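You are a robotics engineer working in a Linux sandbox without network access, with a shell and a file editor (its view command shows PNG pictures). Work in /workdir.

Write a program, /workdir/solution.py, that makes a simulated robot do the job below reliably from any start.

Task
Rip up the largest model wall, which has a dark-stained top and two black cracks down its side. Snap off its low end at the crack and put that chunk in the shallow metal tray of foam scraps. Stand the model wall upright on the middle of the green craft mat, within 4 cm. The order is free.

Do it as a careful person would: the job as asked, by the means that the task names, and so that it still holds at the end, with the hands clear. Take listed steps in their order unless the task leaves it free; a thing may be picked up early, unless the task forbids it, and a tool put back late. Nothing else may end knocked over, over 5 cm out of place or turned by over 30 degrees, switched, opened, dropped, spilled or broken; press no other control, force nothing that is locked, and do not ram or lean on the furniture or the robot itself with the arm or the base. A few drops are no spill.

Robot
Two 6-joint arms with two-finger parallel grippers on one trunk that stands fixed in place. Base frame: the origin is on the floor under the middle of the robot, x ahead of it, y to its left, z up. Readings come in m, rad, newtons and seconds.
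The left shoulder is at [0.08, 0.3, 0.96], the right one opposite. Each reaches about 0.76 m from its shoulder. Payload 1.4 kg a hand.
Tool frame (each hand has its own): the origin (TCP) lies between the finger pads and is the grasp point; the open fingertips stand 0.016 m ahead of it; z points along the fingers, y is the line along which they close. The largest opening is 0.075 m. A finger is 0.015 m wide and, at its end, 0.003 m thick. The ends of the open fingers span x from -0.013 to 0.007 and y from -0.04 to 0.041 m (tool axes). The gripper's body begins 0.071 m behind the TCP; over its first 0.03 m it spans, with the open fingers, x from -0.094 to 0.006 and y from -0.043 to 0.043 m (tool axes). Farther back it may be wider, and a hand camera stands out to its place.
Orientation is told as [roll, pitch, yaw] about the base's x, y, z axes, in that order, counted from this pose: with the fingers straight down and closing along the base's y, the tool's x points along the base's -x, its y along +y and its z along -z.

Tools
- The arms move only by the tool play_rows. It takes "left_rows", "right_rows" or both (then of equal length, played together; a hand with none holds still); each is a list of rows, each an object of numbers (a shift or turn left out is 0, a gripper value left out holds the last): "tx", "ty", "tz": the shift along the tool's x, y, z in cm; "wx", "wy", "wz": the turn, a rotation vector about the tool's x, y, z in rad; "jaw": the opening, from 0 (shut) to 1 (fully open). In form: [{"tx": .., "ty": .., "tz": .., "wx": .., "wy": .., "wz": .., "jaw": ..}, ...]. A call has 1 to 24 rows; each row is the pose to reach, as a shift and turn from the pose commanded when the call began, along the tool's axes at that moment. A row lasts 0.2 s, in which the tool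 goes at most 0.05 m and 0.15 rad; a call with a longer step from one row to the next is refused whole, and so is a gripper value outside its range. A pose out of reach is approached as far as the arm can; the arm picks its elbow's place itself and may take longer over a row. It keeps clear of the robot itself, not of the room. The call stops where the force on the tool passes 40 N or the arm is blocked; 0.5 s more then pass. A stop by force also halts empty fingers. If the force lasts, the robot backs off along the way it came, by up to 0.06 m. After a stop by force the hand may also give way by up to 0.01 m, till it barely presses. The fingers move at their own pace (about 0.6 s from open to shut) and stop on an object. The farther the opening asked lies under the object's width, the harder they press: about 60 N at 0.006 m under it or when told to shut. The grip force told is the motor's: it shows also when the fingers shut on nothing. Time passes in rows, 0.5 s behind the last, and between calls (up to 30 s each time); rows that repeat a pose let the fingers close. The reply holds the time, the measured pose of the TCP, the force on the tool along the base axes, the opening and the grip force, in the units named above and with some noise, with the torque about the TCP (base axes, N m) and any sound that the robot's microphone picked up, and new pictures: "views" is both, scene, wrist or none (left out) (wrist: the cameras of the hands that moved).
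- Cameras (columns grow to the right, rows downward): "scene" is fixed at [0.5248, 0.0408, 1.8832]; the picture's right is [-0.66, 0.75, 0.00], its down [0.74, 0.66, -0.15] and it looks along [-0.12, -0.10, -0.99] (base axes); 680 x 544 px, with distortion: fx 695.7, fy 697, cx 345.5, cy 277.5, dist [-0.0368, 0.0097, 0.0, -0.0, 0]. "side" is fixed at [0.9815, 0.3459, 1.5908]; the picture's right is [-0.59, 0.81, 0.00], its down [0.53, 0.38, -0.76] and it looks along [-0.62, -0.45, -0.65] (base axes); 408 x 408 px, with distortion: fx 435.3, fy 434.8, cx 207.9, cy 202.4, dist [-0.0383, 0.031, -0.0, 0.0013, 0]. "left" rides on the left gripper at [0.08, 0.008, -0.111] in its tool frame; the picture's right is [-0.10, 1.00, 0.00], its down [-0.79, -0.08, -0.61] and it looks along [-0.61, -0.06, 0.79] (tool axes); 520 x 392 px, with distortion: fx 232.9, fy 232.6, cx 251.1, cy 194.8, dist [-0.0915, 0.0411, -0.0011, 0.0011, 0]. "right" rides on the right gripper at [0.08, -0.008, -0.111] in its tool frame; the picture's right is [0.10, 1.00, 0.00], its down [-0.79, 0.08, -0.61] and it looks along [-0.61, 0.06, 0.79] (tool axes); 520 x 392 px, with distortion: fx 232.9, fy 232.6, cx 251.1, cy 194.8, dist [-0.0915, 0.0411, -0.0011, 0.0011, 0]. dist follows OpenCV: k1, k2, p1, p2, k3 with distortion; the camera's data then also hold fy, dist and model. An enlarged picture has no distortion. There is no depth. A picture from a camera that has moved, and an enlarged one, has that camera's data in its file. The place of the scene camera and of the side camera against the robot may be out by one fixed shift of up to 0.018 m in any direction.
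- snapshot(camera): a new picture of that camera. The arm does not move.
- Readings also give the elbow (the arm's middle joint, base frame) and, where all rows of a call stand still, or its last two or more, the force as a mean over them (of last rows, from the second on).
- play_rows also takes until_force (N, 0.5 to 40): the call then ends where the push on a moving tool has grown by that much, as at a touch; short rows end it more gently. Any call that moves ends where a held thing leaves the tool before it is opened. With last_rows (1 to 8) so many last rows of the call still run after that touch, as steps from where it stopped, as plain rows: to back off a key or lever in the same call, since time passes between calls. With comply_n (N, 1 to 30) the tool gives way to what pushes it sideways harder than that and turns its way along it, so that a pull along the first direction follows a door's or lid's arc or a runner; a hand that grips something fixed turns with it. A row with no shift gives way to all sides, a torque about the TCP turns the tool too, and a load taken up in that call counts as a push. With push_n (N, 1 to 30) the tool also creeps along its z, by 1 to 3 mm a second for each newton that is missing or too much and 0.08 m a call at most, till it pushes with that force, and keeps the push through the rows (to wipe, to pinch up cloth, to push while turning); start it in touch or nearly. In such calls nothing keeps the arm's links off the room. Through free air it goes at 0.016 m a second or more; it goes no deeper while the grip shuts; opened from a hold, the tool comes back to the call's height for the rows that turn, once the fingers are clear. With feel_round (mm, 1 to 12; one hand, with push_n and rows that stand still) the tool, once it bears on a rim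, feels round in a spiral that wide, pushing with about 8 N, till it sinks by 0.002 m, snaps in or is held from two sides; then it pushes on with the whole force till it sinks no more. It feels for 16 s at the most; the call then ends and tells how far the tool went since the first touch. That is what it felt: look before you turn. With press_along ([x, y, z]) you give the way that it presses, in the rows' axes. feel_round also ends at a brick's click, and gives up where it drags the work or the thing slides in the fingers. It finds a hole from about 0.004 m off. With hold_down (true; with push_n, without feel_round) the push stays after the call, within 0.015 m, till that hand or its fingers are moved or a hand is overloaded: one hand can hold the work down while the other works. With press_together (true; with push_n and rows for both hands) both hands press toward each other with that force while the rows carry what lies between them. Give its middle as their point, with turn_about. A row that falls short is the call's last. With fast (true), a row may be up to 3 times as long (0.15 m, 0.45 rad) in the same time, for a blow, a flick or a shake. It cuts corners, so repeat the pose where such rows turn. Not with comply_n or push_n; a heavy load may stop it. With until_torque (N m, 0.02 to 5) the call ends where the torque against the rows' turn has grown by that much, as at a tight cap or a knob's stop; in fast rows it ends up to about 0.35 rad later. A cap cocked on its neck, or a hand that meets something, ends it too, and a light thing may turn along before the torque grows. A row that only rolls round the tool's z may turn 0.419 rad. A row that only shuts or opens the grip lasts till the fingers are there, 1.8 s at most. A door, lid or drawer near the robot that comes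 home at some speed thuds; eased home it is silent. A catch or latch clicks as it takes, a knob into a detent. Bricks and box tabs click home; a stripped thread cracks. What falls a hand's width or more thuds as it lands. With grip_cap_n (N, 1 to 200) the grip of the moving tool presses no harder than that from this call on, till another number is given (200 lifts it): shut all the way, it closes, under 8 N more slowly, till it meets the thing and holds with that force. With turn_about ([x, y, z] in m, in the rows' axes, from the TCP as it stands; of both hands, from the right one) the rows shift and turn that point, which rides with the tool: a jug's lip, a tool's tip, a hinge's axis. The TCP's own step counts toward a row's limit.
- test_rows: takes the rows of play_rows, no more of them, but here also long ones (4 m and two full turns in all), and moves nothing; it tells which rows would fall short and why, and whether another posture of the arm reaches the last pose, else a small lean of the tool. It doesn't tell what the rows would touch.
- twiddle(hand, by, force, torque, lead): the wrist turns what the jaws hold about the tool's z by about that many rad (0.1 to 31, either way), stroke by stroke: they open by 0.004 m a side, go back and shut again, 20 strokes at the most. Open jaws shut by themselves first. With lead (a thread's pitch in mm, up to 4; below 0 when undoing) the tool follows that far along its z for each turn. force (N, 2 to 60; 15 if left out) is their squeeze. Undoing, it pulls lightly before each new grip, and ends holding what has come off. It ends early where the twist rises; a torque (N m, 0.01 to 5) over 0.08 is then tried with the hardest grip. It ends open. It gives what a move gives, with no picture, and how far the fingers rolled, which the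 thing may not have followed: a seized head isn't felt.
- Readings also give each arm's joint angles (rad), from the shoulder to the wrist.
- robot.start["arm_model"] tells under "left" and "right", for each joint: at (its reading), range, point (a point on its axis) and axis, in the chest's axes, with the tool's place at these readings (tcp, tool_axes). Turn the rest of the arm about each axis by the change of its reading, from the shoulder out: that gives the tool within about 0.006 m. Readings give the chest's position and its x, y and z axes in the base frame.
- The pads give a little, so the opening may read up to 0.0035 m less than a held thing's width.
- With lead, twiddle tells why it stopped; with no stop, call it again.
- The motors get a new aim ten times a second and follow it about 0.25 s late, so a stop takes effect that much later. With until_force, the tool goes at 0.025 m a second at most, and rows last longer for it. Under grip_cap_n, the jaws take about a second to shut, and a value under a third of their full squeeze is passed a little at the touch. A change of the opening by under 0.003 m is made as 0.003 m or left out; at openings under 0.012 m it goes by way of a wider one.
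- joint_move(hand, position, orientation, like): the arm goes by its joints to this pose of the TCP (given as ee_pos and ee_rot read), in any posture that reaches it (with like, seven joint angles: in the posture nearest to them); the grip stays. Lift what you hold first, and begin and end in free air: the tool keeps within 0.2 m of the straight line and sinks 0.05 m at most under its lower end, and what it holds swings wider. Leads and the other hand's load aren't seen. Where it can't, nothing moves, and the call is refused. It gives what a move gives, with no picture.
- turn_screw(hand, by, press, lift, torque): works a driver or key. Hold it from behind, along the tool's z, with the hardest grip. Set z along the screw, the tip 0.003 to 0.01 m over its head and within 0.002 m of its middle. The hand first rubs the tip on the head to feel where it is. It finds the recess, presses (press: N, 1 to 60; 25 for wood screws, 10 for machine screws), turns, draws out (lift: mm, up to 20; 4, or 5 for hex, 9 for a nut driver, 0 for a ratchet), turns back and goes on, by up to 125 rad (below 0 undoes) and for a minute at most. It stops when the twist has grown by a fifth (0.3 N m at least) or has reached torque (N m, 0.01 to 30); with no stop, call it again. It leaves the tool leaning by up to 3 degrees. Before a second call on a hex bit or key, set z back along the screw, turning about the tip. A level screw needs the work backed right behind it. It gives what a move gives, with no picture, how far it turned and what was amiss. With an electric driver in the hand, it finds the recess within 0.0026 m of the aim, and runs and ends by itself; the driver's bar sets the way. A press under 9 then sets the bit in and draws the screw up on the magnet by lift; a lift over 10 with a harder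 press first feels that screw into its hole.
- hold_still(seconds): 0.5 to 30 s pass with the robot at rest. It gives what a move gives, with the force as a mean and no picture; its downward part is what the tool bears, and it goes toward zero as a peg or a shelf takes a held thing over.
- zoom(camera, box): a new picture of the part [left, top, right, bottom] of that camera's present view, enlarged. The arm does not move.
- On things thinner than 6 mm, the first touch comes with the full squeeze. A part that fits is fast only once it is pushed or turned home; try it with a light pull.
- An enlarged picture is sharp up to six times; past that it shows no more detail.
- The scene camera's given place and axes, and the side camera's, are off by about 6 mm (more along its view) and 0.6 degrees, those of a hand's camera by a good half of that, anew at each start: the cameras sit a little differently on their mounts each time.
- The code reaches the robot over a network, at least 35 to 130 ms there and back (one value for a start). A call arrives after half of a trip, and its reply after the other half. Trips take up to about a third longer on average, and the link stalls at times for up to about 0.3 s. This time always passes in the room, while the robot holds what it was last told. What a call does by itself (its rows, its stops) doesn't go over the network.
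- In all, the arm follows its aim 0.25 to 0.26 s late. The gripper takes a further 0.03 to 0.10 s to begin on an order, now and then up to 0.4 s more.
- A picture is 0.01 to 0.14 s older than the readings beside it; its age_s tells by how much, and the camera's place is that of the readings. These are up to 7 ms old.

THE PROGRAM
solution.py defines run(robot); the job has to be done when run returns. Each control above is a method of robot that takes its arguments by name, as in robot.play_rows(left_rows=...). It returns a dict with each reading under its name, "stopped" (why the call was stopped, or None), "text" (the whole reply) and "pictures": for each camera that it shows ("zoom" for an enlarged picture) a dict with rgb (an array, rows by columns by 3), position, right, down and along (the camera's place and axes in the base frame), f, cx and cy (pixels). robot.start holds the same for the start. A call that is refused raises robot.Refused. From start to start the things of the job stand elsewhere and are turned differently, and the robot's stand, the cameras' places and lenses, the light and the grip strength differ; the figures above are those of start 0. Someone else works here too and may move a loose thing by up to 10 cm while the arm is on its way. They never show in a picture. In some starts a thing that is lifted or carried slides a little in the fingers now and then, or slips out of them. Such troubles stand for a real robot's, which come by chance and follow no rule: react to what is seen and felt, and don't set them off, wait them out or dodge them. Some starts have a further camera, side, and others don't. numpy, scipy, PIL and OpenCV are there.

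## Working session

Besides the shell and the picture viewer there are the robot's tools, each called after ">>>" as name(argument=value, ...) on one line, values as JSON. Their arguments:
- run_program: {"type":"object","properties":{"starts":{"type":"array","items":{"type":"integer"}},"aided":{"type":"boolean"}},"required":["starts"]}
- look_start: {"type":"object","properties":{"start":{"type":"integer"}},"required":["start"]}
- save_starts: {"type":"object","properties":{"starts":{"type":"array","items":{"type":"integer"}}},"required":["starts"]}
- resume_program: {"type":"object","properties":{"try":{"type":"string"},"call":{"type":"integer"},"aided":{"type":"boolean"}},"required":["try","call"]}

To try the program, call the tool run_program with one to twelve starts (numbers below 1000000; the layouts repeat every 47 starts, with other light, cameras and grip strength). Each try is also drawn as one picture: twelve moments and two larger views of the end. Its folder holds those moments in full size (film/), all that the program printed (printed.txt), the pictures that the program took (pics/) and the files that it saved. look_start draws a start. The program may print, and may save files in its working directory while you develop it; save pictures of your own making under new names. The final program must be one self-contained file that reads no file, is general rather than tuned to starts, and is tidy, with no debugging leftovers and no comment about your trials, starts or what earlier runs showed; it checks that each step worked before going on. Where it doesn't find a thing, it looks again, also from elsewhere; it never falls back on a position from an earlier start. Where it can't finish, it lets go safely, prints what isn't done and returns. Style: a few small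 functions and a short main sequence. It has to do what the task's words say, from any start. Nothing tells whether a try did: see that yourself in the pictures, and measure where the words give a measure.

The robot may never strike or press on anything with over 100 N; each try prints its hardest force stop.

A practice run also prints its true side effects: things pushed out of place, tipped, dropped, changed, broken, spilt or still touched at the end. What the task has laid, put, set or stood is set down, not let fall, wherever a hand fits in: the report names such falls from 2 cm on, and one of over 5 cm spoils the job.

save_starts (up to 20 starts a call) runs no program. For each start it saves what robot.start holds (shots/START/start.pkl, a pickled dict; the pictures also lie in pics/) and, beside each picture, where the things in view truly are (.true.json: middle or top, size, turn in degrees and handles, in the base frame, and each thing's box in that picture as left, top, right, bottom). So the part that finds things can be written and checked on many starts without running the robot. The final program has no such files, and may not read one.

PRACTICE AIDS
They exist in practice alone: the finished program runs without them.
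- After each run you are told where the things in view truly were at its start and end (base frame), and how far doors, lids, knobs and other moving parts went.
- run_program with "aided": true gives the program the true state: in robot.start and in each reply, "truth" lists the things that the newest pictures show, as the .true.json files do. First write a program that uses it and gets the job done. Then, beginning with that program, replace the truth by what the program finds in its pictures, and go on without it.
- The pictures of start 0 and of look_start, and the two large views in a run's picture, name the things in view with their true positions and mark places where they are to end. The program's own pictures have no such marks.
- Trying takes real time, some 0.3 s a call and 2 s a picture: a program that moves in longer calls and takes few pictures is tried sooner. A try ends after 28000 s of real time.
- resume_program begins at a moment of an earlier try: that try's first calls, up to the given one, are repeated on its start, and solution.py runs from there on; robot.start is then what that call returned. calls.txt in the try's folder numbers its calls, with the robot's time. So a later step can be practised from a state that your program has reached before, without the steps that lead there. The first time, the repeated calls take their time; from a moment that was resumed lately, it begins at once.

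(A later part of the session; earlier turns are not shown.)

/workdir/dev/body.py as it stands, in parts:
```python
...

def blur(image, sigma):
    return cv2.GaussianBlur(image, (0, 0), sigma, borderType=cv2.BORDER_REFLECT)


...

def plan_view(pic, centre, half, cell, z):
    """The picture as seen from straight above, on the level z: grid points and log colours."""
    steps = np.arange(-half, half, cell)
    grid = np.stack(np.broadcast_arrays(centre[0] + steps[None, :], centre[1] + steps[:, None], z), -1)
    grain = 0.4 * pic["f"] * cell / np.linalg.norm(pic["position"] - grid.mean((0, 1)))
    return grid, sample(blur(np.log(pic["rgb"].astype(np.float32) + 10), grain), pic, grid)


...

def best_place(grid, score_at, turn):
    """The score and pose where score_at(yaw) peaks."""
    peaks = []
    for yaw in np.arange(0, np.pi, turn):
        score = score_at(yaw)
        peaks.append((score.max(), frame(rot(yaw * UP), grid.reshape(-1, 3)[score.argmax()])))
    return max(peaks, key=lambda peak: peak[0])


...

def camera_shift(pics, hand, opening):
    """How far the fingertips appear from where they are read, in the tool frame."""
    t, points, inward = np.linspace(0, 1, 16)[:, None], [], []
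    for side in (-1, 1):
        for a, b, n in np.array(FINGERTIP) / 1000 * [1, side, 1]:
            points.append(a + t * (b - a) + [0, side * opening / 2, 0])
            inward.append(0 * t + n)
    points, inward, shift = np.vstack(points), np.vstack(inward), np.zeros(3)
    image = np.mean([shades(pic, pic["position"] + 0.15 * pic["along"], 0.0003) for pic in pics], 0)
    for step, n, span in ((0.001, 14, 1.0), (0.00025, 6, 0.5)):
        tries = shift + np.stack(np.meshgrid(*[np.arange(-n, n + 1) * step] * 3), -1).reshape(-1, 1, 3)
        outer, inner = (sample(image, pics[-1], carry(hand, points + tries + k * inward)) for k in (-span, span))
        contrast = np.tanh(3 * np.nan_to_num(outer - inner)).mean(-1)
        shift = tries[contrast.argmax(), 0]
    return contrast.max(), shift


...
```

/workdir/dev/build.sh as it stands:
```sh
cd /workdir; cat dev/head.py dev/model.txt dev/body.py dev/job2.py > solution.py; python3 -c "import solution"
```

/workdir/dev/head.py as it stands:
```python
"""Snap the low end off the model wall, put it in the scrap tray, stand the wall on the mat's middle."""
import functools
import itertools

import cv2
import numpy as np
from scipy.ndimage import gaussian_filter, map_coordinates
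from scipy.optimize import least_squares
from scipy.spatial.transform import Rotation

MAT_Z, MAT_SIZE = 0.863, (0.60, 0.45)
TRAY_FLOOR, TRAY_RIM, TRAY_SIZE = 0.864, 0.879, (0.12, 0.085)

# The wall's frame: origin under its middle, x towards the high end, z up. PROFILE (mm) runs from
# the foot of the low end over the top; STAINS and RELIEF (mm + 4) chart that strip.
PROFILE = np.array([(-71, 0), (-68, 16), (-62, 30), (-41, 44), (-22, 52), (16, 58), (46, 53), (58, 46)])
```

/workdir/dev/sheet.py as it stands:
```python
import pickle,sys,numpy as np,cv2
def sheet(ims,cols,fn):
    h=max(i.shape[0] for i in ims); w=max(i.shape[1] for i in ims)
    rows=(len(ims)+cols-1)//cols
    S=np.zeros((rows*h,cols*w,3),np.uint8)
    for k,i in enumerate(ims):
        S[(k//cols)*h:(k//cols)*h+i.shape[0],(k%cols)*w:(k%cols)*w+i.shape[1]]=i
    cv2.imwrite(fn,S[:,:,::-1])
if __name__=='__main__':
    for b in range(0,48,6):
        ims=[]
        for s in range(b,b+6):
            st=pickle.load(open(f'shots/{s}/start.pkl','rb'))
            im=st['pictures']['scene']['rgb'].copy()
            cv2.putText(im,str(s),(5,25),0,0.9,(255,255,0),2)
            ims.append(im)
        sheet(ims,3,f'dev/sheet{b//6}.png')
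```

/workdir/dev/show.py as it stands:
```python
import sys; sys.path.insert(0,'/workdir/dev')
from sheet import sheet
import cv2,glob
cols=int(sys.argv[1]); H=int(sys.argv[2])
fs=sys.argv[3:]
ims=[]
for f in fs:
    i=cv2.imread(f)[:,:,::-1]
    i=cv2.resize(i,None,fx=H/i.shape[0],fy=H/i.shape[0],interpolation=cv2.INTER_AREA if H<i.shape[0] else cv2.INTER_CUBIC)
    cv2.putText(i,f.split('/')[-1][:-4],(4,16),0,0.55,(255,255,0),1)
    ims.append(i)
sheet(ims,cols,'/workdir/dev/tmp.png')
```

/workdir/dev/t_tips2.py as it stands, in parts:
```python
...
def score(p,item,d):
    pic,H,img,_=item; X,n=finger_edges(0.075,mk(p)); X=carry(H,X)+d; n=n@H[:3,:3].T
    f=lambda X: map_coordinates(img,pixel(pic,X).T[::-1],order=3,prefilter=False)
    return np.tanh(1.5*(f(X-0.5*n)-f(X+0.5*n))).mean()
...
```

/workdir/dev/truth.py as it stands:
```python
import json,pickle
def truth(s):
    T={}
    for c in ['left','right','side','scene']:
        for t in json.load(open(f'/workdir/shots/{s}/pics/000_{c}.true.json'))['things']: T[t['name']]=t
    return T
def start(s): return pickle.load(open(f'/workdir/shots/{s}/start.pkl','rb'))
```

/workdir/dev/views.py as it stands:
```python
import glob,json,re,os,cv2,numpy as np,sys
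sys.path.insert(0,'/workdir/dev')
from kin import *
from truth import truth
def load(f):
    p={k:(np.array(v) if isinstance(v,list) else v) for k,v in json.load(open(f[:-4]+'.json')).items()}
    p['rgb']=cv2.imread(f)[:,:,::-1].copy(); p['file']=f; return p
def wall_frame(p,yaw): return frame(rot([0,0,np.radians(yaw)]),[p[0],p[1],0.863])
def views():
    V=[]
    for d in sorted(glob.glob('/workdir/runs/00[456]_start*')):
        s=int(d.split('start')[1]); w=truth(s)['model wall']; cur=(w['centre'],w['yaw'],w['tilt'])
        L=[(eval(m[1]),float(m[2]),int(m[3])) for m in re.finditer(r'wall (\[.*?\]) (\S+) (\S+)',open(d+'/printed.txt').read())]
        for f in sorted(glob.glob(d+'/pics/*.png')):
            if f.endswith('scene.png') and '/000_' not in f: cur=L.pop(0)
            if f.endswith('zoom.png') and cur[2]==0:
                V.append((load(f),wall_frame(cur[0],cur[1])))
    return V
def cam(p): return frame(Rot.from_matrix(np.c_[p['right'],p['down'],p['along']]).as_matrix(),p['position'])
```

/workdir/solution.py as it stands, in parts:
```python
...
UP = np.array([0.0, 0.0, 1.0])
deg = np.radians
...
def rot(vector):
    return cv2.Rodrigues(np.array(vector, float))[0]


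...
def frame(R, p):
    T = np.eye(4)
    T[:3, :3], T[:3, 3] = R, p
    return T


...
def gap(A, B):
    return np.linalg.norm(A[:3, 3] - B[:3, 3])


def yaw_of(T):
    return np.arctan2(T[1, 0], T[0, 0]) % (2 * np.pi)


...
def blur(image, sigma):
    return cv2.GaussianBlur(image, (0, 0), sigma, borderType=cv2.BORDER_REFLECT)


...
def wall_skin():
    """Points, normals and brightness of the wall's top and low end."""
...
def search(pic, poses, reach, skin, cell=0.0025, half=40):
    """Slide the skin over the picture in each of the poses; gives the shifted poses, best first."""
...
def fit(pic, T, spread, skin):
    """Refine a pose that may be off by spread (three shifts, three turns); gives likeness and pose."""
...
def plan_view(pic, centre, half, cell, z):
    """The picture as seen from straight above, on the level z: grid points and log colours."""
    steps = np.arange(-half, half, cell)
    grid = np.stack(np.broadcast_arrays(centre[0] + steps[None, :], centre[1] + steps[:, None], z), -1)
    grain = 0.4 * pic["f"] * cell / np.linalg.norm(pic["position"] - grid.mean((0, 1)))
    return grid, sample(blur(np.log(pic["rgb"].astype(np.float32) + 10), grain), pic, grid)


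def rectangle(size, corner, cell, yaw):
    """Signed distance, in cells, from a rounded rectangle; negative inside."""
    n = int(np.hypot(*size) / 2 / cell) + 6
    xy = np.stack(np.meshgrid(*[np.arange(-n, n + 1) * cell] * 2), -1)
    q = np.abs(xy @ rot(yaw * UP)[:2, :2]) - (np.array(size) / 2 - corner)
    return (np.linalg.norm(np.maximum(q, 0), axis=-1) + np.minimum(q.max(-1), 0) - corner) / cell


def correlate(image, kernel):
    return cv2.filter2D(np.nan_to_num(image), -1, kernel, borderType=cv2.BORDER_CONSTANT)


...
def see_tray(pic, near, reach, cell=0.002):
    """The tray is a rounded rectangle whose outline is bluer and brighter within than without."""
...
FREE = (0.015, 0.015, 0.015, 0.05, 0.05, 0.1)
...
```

>>> run_program(starts=[1,0], aided=true)

```text
start 1: the program ran to its end; ended at 145 s after 148 calls; force stops 0; side effects: wall is still touched; picture: runs/010_start1/film.png
truly, at the start (base frame, m): cracked wall end middle [0.592, -0.066, 0.88], turned -105.0 degrees; scrap tray middle [0.488, 0.176, 0.871], turned 7.0 degrees; model wall middle [0.575, -0.128, 0.895], turned -105.0 degrees; middle of the craft mat top [0.612, -0.204, 0.863], turned 90.0 degrees; red paint brush middle [0.409, -0.182, 0.867], turned 91.0 degrees; black paint bottle middle [0.45, 0.3, 0.909], turned 65.0 degrees; lid middle [0.45, 0.3, 0.953], turned 65.0 degrees; white paint bottle middle [0.458, 0.358, 0.909], turned 77.0 degrees; lid middle [0.458, 0.358, 0.953], turned 77.0 degrees; grey paint bottle middle [0.45, 0.416, 0.909], turned 89.0 degrees; foam offcut middle [0.452, 0.181, 0.869], turned -82.0 degrees; dryer speed switch middle [0.537, -0.426, 0.91], slid to 0.0 (shut 0.0, open 0.02); lid middle [0.45, 0.416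, 0.953], turned 89.0 degrees; foam offcut middle [0.461, 0.153, 0.869], turned -83.0 degrees; umber paint bottle middle [0.458, 0.474, 0.909], turned 101.0 degrees; craft mat middle [0.612, -0.204, 0.861], turned 90.0 degrees
truly, at the end (base frame, m): cracked wall end middle [0.462, -0.034, 0.886], turned -88.0 degrees; scrap tray middle [0.488, 0.176, 0.871], turned 7.0 degrees; model wall middle [0.462, -0.099, 0.899], turned -88.0 degrees; middle of the craft mat top [0.612, -0.204, 0.863], turned 90.0 degrees; red paint brush middle [0.409, -0.182, 0.867], turned 91.0 degrees; square palette middle [0.547, -0.038, 0.864], turned 90.0 degrees; rinse tin middle [0.628, 0.015, 0.901], turned 90.0 degrees; long palette middle [0.493, 0.034, 0.864], turned 90.0 degrees; craft mat middle [0.612, -0.204, 0.861], turned 90.0 degrees; foam offcut middle [0.43, 0.082, 0.861], turned 140.0 degrees; foam offcut middle [0.461, 0.153, 0.869], turned -83.0 degrees; foam offcut middle [0.529, 0.17, 0.869], turned -83.0 degrees; foam offcut middle [0.452, 0.181, 0.869], turned -82.0 degrees; dryer heat switch middle [0.531, -0.374, 0.902], slid to 0.01 (shut 0.0, open 0.02); blue mop brush middle [0.736, -0.16, 0.868], turned 94.0 degrees; awl middle [0.786, -0.039, 0.871], turned -99.0 degrees
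truly, parts that move: dryer speed switch slides from 0 (shut) to 20 (open) mm: 0 at the start, 0 to 0 on the way, 0 at the end; dryer heat switch slides from 0 (shut) to 20 (open) mm: 10 at the start, 10 to 10 on the way, 10 at the end
mat 0.54 [ 600. -210.  863.] [ 0.   0.  97.5]
wall 0.97 [ 567.6 -137.3  863.2] [ 1.000e-01  2.000e-01 -1.042e+02]
plan right [ 0. 45.  0.  0.]
  grip 0.0363 [ 0.7 -1.5 -3.1] offset [ 9.7 16.8  0.4]
wall 0.97 [ 456.9 -108.8  863.4] [  0.1   0.  -87.7]
  grip 0.0362 [-0.1  0.8 -1.6] offset [10.  18.3  0.5]
DEPTH -0.0075 [-85.1   1.   20.3] 0.8 [-82.2   0.7  19.8] 0.81
    [0.0]
DEPTH -0.005 [-77.9  -0.5  22. ] 0.8 [-76.3   0.3  21.5] 0.8
    [0.0363, (-7, 0.9, 0.0363, -1.0), (7, -0.84, 0.0362, 0.0)]
DEPTH -0.0025 [-74.1  -0.1  22.2] 0.8 [-72.9  -0.1  21.8] 0.81
    [0.0361, (-7, 0.85, 0.0362, 0.0), (7, -0.71, 0.0361, 1.0)]
DEPTH 0 [-75.1  -0.   19.7] 0.81 [-73.4  -0.3  19.2] 0.81
    [0.0363, (-7, 0.88, 0.0363, -1.0), (7, -0.7, 0.0361, 1.0)]
DEPTH 0.0025 [-73.9   0.4  20.1] 0.8 [-72.9   0.2  19.6] 0.8
    [0.0362, (-7, 0.89, 0.0362, -1.0), (7, -0.6, 0.0361, 1.0)]
["left joints allow a turn about the tool's z of: [1.047, -2.967]"]
   !! left None [-0.22  -0.034 -0.083] [-5.7, 2.9, -1.8]
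["left hand out of reach, approached as far as the arm can: row 3 (row 3: the arm can't take that pose from this posture; short by 0.006 m and 0.0 rad)", "left joints allow a turn about the tool's z of: [0.0, 0.0]"]

start 0: the program ran to its end; ended at 193 s after 184 calls; force stops 0; side effects: wall is still touched; picture: runs/010_start0/film.png
truly, at the start (base frame, m): cracked wall end middle [0.461, -0.107, 0.881], turned -20.0 degrees; scrap tray middle [0.518, 0.143, 0.871], turned 83.0 degrees; model wall middle [0.521, -0.131, 0.896], turned -20.0 degrees; middle of the craft mat top [0.612, -0.254, 0.863], turned 90.0 degrees; red paint brush middle [0.409, -0.232, 0.867], turned 91.0 degrees; black paint bottle middle [0.45, 0.25, 0.909], turned 65.0 degrees; white paint bottle middle [0.458, 0.308, 0.909], turned 77.0 degrees; grey paint bottle middle [0.45, 0.366, 0.909], turned 89.0 degrees; lid middle [0.45, 0.25, 0.953], turned 65.0 degrees; lid middle [0.458, 0.308, 0.953], turned 77.0 degrees; lid middle [0.45, 0.366, 0.953], turned 89.0 degrees; umber paint bottle middle [0.458, 0.424, 0.909], turned 101.0 degrees; lid middle [0.458, 0.424, 0.953], turned 101.0 degrees; ochre paint bottle middle [0.45, 0.482, 0.909], turned 113.0 degrees; lid middle [0.45, 0.482, 0.953], turned 113.0 degrees; foam offcut middle [0.534, 0.181, 0.869], turned -7.0 degrees
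truly, at the end (base frame, m): cracked wall end middle [0.448, -0.092, 0.885], turned -86.0 degrees; scrap tray middle [0.518, 0.143, 0.871], turned 83.0 degrees; model wall middle [0.45, -0.157, 0.899], turned -86.0 degrees; middle of the craft mat top [0.612, -0.254, 0.863], turned 90.0 degrees; red paint brush middle [0.409, -0.232, 0.867], turned 91.0 degrees; square palette middle [0.548, -0.088, 0.864], turned 90.0 degrees; long palette middle [0.493, -0.016, 0.864], turned 90.0 degrees; rinse tin middle [0.628, -0.035, 0.901], turned 90.0 degrees; craft mat middle [0.612, -0.254, 0.861], turned 90.0 degrees; foam offcut middle [0.504, 0.109, 0.869], turned -7.0 degrees; foam offcut middle [0.534, 0.111, 0.869], turned -7.0 degrees; dryer heat switch middle [0.531, -0.424, 0.902], slid to 0.01 (shut 0.0, open 0.02); blue mop brush middle [0.736, -0.21, 0.868], turned 94.0 degrees; foam offcut middle [0.534, 0.181, 0.869], turned -7.0 degrees; awl middle [0.786, -0.089, 0.871], turned -99.0 degrees; dryer speed switch middle [0.537, -0.476, 0.91], slid to 0.0 (shut 0.0, open 0.02)
truly, parts that move: dryer heat switch slides from 0 (shut) to 20 (open) mm: 10 at the start, 10 to 10 on the way, 10 at the end; dryer speed switch slides from 0 (shut) to 20 (open) mm: 0 at the start, 0 to 0 on the way, 0 at the end
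mat 0.50 [ 605. -235.  863.] [ 0.  0. 96.]
wall 0.97 [ 520.4 -116.6  862.8] [  1.1   0.1 -20.5]
plan left [180.  55.   0.   0.]
wall 0.97 [ 520.3 -116.6  862.8] [  1.1   0.1 -20.5]
wall 0.97 [ 520.3 -116.6  862.8] [  1.1   0.1 -20.5]
  grip 0.0364 [ 0.8  0.6 -0.1] offset [ -9.1 -15.2  10.4]
wall 0.98 [ 454.2 -143.3  862.9] [ -0.1  -0.2 -85.7]
  grip 0.0364 [-0.7  0.4 -1.4] offset [ 2.8 -5.9 -1.4]
DEPTH -0.0075 [-79.1  -1.1  20.9] 0.8 [-76.   -1.8  20. ] 0.8
    [0.036, (-7, 0.82, 0.036, -1.0), (7, -1.05, 0.036, 1.0)]
DEPTH -0.005 [-80.1  -0.2  20.5] 0.81 [-74.7  -1.2  19.6] 0.8
    [0.0364, (-7, 0.89, 0.0364, -1.0), (7, -0.93, 0.036, 1.0)]
DEPTH -0.0025 [-78.5   2.   20.3] 0.81 [-77.    1.7  19.8] 0.8
    [0.036, (-7, 0.97, 0.036, -1.0), (7, -1.03, 0.036, 1.0)]
DEPTH 0 [-73.6   0.3  19.8] 0.8 [-72.5   0.   19.5] 0.8
    [0.0364, (-7, 0.92, 0.0364, -1.0), (7, -0.91, 0.036, 1.0)]
DEPTH 0.0025 [-72.8  -1.3  19. ] 0.81 [-70.8  -1.8  18.3] 0.8
    [0.0364, (-7, 0.92, 0.0364, -1.0), (7, -0.8, 0.0364, 1.0)]
["left joints allow a turn about the tool's z of: [1.222, -2.793]"]
   !! left None [-0.24  -0.039 -0.087] [-4.5, 3.2, -1.4]
["left hand out of reach, approached as far as the arm can: row 3 (row 3: the arm can't take that pose from this posture; short by 0.024 m and 0.0 rad)", "left joints allow a turn about the tool's z of: [1.222, 0.0]"]
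```

```bash
cd /workdir; sh dev/build.sh; for s in 0 22; do ls runs/009_start$s/pics/*left.png | tail -3; done; python3 dev/show.py 2 440 $(ls runs/009_start0/pics/*left.png | tail -2) $(ls runs/009_start22/pics/*left.png | tail -2)
```

```text
runs/009_start0/pics/069_left.png
runs/009_start0/pics/095_left.png
runs/009_start0/pics/103_left.png
runs/009_start22/pics/070_left.png
runs/009_start22/pics/091_left.png
runs/009_start22/pics/098_left.png
```

View /workdir/dev/tmp.png

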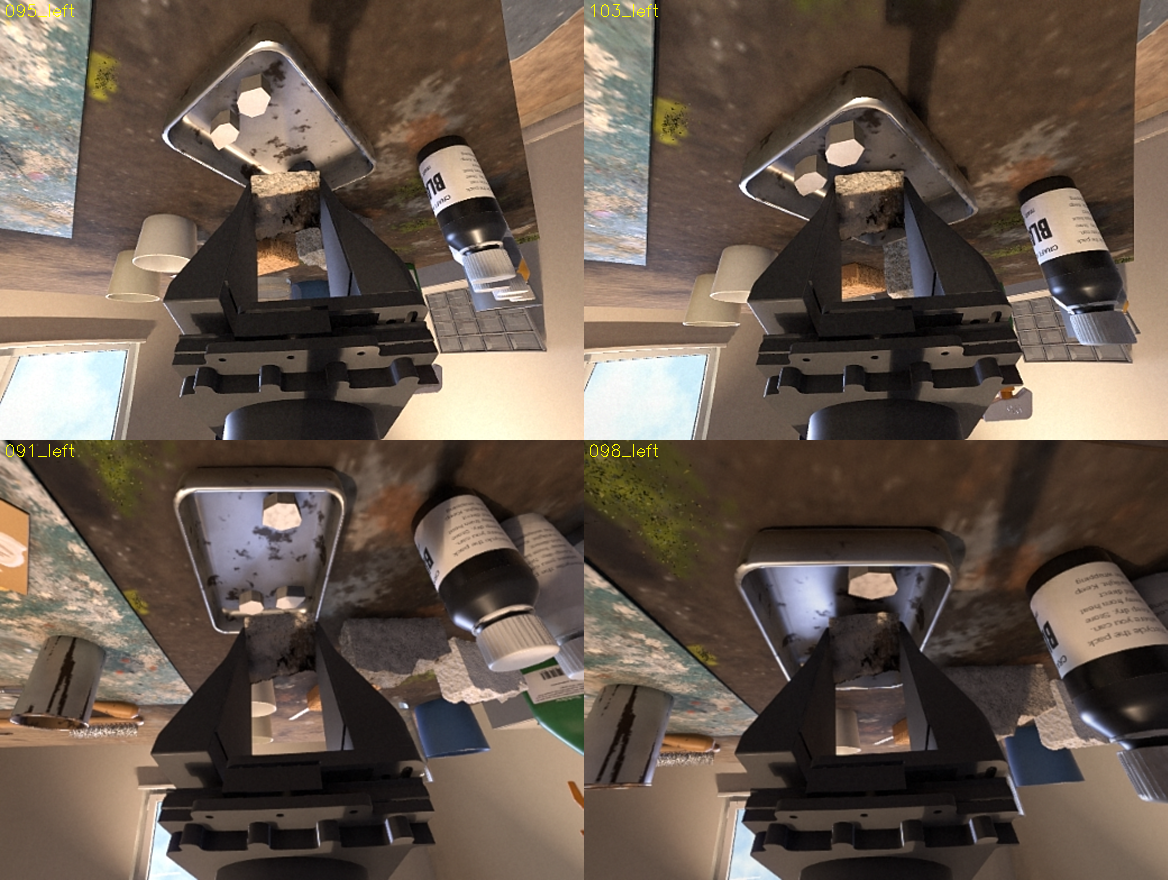

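```bash
cd /workdir; cat > dev/t_rim.py <<'E'
import sys,glob,time,numpy as np,cv2
sys.path.insert(0,'dev'); sys.path.insert(0,'.')
from views import load
from truth import *
from solution import *
def rim(pic,near,reach,yaws,zs,cell=0.002,size=(0.117,0.082)):
    best=[]
    for z in zs:
        grid,view=plan_view(pic,near,reach+0.08,cell,z)
        g=view[...,2]
        ridge=np.tanh(np.nan_to_num(g-blur(g,2.0))/0.12)
        for yaw in yaws:
            ring=np.maximum(0,1-np.abs(rectangle(size,0.010,cell,yaw)))
            sc=correlate(ridge,ring)/ring.sum()
            best.append((sc.max(),frame(rot(yaw*UP),grid.reshape(-1,3)[sc.argmax()])))
    return max(best,key=lambda b:b[0])
if __name__=='__main__':
  for f,c,yaw in (('runs/009_start0/pics/095_left.png',(514,138.5,887),84),('runs/009_start0/pics/103_left.png',(514,138.5,887),84),('runs/009_start22/pics/091_left.png',(537,151,895),8),('runs/009_start22/pics/098_left.png',(537,151,895),8),('runs/009_start1/pics/133_left.png',(490,167,893),8),('runs/009_start0/pics/069_left.png',(450,-100,887),84)):
    pic=load(f); c=np.array(c)/1e3; t=time.time()
    s,T=rim(pic,c,0.04,deg(yaw+np.arange(-9,10,3)),c[2]+np.arange(-0.018,0.02,0.003))
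    print(f[9:],'%.2f'%s,((T[:3,3]-c)*1e3).round(),np.degrees(yaw_of(T)).round(),'%.1fs'%(time.time()-t), 'old %.2f'%see_tray(pic,c,0.04)[0])
  out=[]
  for s in range(0,60,2):
    st=start(s); T=truth(s); m=np.array(T['middle of the craft mat']['top']); pic=st['pictures']['scene']
    a,A=rim(pic,m+[-.05,.39,0],0.2,deg(np.arange(0,180,4)),[.881]); b,B=see_tray(pic,m+[-.05,.39,0],0.2)
    out.append('%d:%.2f/%.2f/%d'%(s,a,b,gap(A,B)*1e3))
  print(' '.join(out))
E
python3 dev/t_rim.py
```

```text
start0/pics/095_left.png 0.53 [  6.   6. -12.] 87.0 0.2s old 0.70
start0/pics/103_left.png 0.47 [  6.   6. -12.] 87.0 0.2s old 0.73
start22/pics/091_left.png 0.62 [  8. -10.  -9.] 2.0 0.2s old 0.64
start22/pics/098_left.png 0.45 [  6. -10.  -9.] 2.0 0.3s old 0.66
start1/pics/133_left.png 0.54 [10.  8. -3.] 8.0 0.3s old 0.72
start0/pics/069_left.png 0.35 [ 12. -20.   9.] 81.0 0.3s old 0.45
0:0.74/0.84/3 2:0.77/0.95/2 4:0.58/0.73/2 6:0.59/0.72/2 8:0.80/0.98/3 10:0.88/0.95/2 12:0.76/0.89/3 14:0.92/0.99/3 16:0.88/0.98/3 18:0.82/0.93/4 20:0.72/0.98/2 22:0.86/0.77/2 24:0.87/0.95/2 26:0.68/0.71/271 28:0.97/0.98/2 30:0.51/0.70/2 32:0.80/0.92/2 34:0.67/0.97/3 36:0.88/0.90/3 38:0.74/0.89/3 40:0.92/0.85/4 42:0.69/0.83/3 44:0.89/0.92/2 46:0.85/0.90/3 48:0.92/0.95/2 50:0.75/0.84/3 52:0.92/0.96/3 54:0.73/0.78/3 56:0.71/0.97/4 58:0.70/0.78/4
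```

```bash
cd /workdir; python3 - <<'E'
s=open('dev/body.py').read()
a=s.index('def best_place'); b=s.index('def camera_shift')
s=s[:a]+'''def best_place(grid, score_at, yaws):
    """The score and pose where score_at(yaw) peaks."""
    scores = ((score_at(yaw), yaw) for yaw in yaws)
    return best((score.max(), frame(rot(yaw * UP), grid.reshape(-1, 3)[score.argmax()])) for score, yaw in scores)


def see_mat(pic, cell=0.005):
    """The mat is the rectangle of its size that covers the most green and the least else."""
    grid, view = plan_view(pic, (0.6, -0.15, MAT_Z), 0.6, cell)
    green = view @ np.float32([-0.62, 1, -0.38])
    low, high = np.nanpercentile(green, [25, 85])
    vote = np.clip((green - (low + high) / 2) / (0.25 * (high - low)), -1, 1) * cell ** 2 / np.prod(MAT_SIZE)
    return best_place(grid, lambda yaw: correlate(vote, np.clip(0.5 - rectangle(MAT_SIZE, 0, cell, yaw), 0, 1)),
                      deg(np.arange(0, 180, 1.5)))


def see_tray(pic, near, reach, yaws, cell=0.002):
    """The tray is a rounded rectangle with a bright rim, bluer within than without."""
    grid, view = plan_view(pic, near, reach + 0.08, cell)
    ridge = np.tanh((view[..., 2] - blur(view[..., 2], 2)) / 0.12)
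    slopes = np.array(np.gradient(blur(view @ np.float32([-0.8, 0, 1]), 1.5))) / 0.027
    slopes /= np.maximum(1, np.hypot(*slopes))

    def score_at(yaw):
        distance = rectangle(TRAY_SIZE, 0.011, cell, yaw)
        rim, edge = (np.maximum(0, 1 - np.abs(distance + inset)) for inset in (0.75, 0))
        outline = sum(correlate(s, n * edge) for s, n in zip(slopes, np.gradient(-distance)))
        return (correlate(ridge, rim) / rim.sum() + outline / edge.sum()) / 2

    return best_place(grid, score_at, yaws)


'''+s[b:]
s=s.replace('''def plan_view(pic, centre, half, cell, z):
    """The picture as seen from straight above, on the level z: grid points and log colours."""''','''def plan_view(pic, centre, half, cell):
    """The picture as seen from straight above, on the centre's level: grid points and log colours."""''')
s=s.replace("centre[1] + steps[:, None], z), -1)","centre[1] + steps[:, None], centre[2]), -1)")
s=s.replace('''def blur(image, sigma):''','''def best(scored):
    return max(scored, key=lambda item: item[0])


def blur(image, sigma):''')
open('dev/body.py','w').write(s)
E
sed -i 's/0.864, 0.879, (0.12/0.864, 0.881, (0.12/' dev/head.py; sh dev/build.sh
cat > dev/t_rim.py <<'E'
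import sys,glob,time,numpy as np,cv2
sys.path.insert(0,'dev'); sys.path.insert(0,'.')
from views import load
from truth import *
import solution
from solution import *
bp=solution.best_place
def masked(A):
    def f(grid,score_at,yaws):
        m=np.linalg.norm(grid[...,:2]-A[:2,3],axis=-1)>0.05
        return bp(grid,lambda y:score_at(y)*m,yaws)
    return f
for f,c,yaw in (('runs/009_start0/pics/095_left.png',(514,138.5,887),84),('runs/009_start0/pics/103_left.png',(514,138.5,887),84),('runs/009_start22/pics/091_left.png',(537,151,895),8),('runs/009_start22/pics/098_left.png',(537,151,895),8),('runs/009_start1/pics/133_left.png',(490,167,893),8),('runs/009_start0/pics/069_left.png',(450,-100,887),84)):
    pic=load(f); c=np.array(c)/1e3; t=time.time()
    go=lambda:best(see_tray(pic,c+dz*UP,0.04,deg(yaw+np.arange(-9,10,3))) for dz in np.arange(-0.021,0.022,0.003))
    solution.best_place=bp; s,T=go(); solution.best_place=masked(T); s2,_=go()
    print(f[9:],'%.2f false %.2f'%(s,s2),((T[:3,3]-c)*1e3).round(),np.degrees(yaw_of(T)).round(),'%.1fs'%(time.time()-t))
out=[]
for s in range(0,60):
    st=start(s); T=truth(s); m=np.array(T['middle of the craft mat']['top']); pic=st['pictures']['scene']
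    go=lambda:see_tray(pic,m+[-.05,.39,.018],0.2,deg(np.arange(0,180,4)))
    solution.best_place=bp; a,A=go(); solution.best_place=masked(A); b,B=go()
    out.append('%d:%.2f/%.2f%s'%(s,a,b,'' if np.linalg.norm(A[:2,3]-T['scrap tray']['centre'][:2])<.04 else ' WRONG'))
print(' '.join(out))
E
python3 dev/t_rim.py
```

```text
start0/pics/095_left.png 0.60 false 0.33 [  6.   6. -12.] 84.0 1.4s
start0/pics/103_left.png 0.56 false 0.33 [  6.   6. -12.] 87.0 1.2s
start22/pics/091_left.png 0.63 false 0.38 [  8. -10.  -9.] 2.0 1.2s
start22/pics/098_left.png 0.58 false 0.32 [  6. -10.  -9.] 2.0 1.3s
start1/pics/133_left.png 0.62 false 0.42 [2. 6. 0.] 8.0 1.2s
start0/pics/069_left.png 0.41 false 0.34 [  6. -54.  15.] 84.0 1.2s
0:0.76/0.48 1:0.89/0.60 2:0.84/0.59 3:0.80/0.58 4:0.65/0.58 5:0.89/0.60 6:0.63/0.60 7:0.81/0.60 8:0.88/0.47 9:0.84/0.60 10:0.92/0.58 11:0.74/0.58 12:0.81/0.63 13:0.61/0.60 WRONG 14:0.95/0.58 15:0.68/0.59 16:0.90/0.62 17:0.90/0.57 18:0.87/0.58 19:0.85/0.59 20:0.84/0.61 21:0.61/0.61 WRONG 22:0.80/0.57 23:0.83/0.60 24:0.91/0.60 25:0.68/0.59 26:0.66/0.60 27:0.77/0.59 28:0.97/0.58 29:0.85/0.57 30:0.60/0.51 WRONG 31:0.76/0.61 32:0.85/0.62 33:0.59/0.39 WRONG 34:0.79/0.58 35:0.90/0.58 36:0.88/0.62 37:0.89/0.62 38:0.79/0.58 39:0.84/0.58 40:0.87/0.57 41:0.65/0.64 WRONG 42:0.75/0.59 43:0.82/0.60 44:0.89/0.58 45:0.88/0.59 46:0.85/0.60 47:0.84/0.58 48:0.93/0.59 49:0.96/0.60 50:0.78/0.57 51:0.62/0.59 52:0.95/0.60 53:0.70/0.59 54:0.74/0.62 55:0.84/0.60 56:0.80/0.51 57:0.89/0.60 58:0.72/0.59 59:0.86/0.58
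```

```bash
cd /workdir; ls runs/009_start0/pics/*.png | sed 's/.*pics.//' | tr '\n' ' '; python3 - <<'E'
import sys,glob,numpy as np,cv2
sys.path.insert(0,'dev'); sys.path.insert(0,'.')
from views import load,cam
from truth import *
from solution import *
fs=sorted(glob.glob('runs/009_start0/pics/*left.png'))[2:4]
sk=wall_skin(); ims=[]
def sh(T): return (T[:3,3]*1e3).round(1),np.degrees(Rotation.from_matrix(T[:3,:3]).as_euler('xyz')).round(1)
for k,f in enumerate(fs):
    p=load(f); print(f,p['position'],p['along'].round(2),p['right'].round(2),p['age_s'])
    for g in ((.530,-.136,.865,4.7,-3.2,-19.2),(.5116,-.132,.874,0,2,-23.8)):
        T=frame(Rotation.from_euler('xyz',g[3:],degrees=True).as_matrix(),g[:3])
        s,V=fit(p,search(p,[T],.05,sk)[0],FREE,sk); print('  ',round(s,2),*sh(V))
    cv2.imwrite(f'dev/{"ab"[k]}.png',p['rgb'][:,:,::-1])
for n,s in zip('cdef',(13,21,30,41)): cv2.imwrite(f'dev/{n}.png',start(s)['pictures']['scene']['rgb'][:,:,::-1])
E
python3 dev/show.py 3 330 dev/[a-f].png
```

```text
000_left.png 000_right.png 000_scene.png 000_side.png 006_scene.png 007_right.png 008_left.png 009_scene.png 012_left.png 016_scene.png 018_left.png 022_scene.png 038_scene.png 039_scene.png 041_right.png 049_left.png 054_left.png 060_left.png 064_left.png 069_left.png 095_left.png 103_left.png 108_scene.png 109_scene.png 112_right.png 126_scene.png runs/009_start0/pics/012_left.png [ 0.3996 -0.0644  0.9887] [ 0.91 -0.4   0.05] [0.4  0.91 0.09] 0.017
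   0.85 [ 532.5 -136.4  862.9] [  4.6  -3.6 -19.3]
   0.84 [ 531.5 -136.1  863.2] [  4.3  -3.1 -19.4]
runs/009_start0/pics/018_left.png [ 0.411  -0.0856  0.9875] [ 0.91 -0.41  0.06] [0.4  0.91 0.09] 0.042
   0.9 [ 514.5 -131.5  871.2] [  0.3   1.5 -23.4]
   0.9 [ 512.5 -131.4  871.9] [ -0.4   2.1 -23.8]
```

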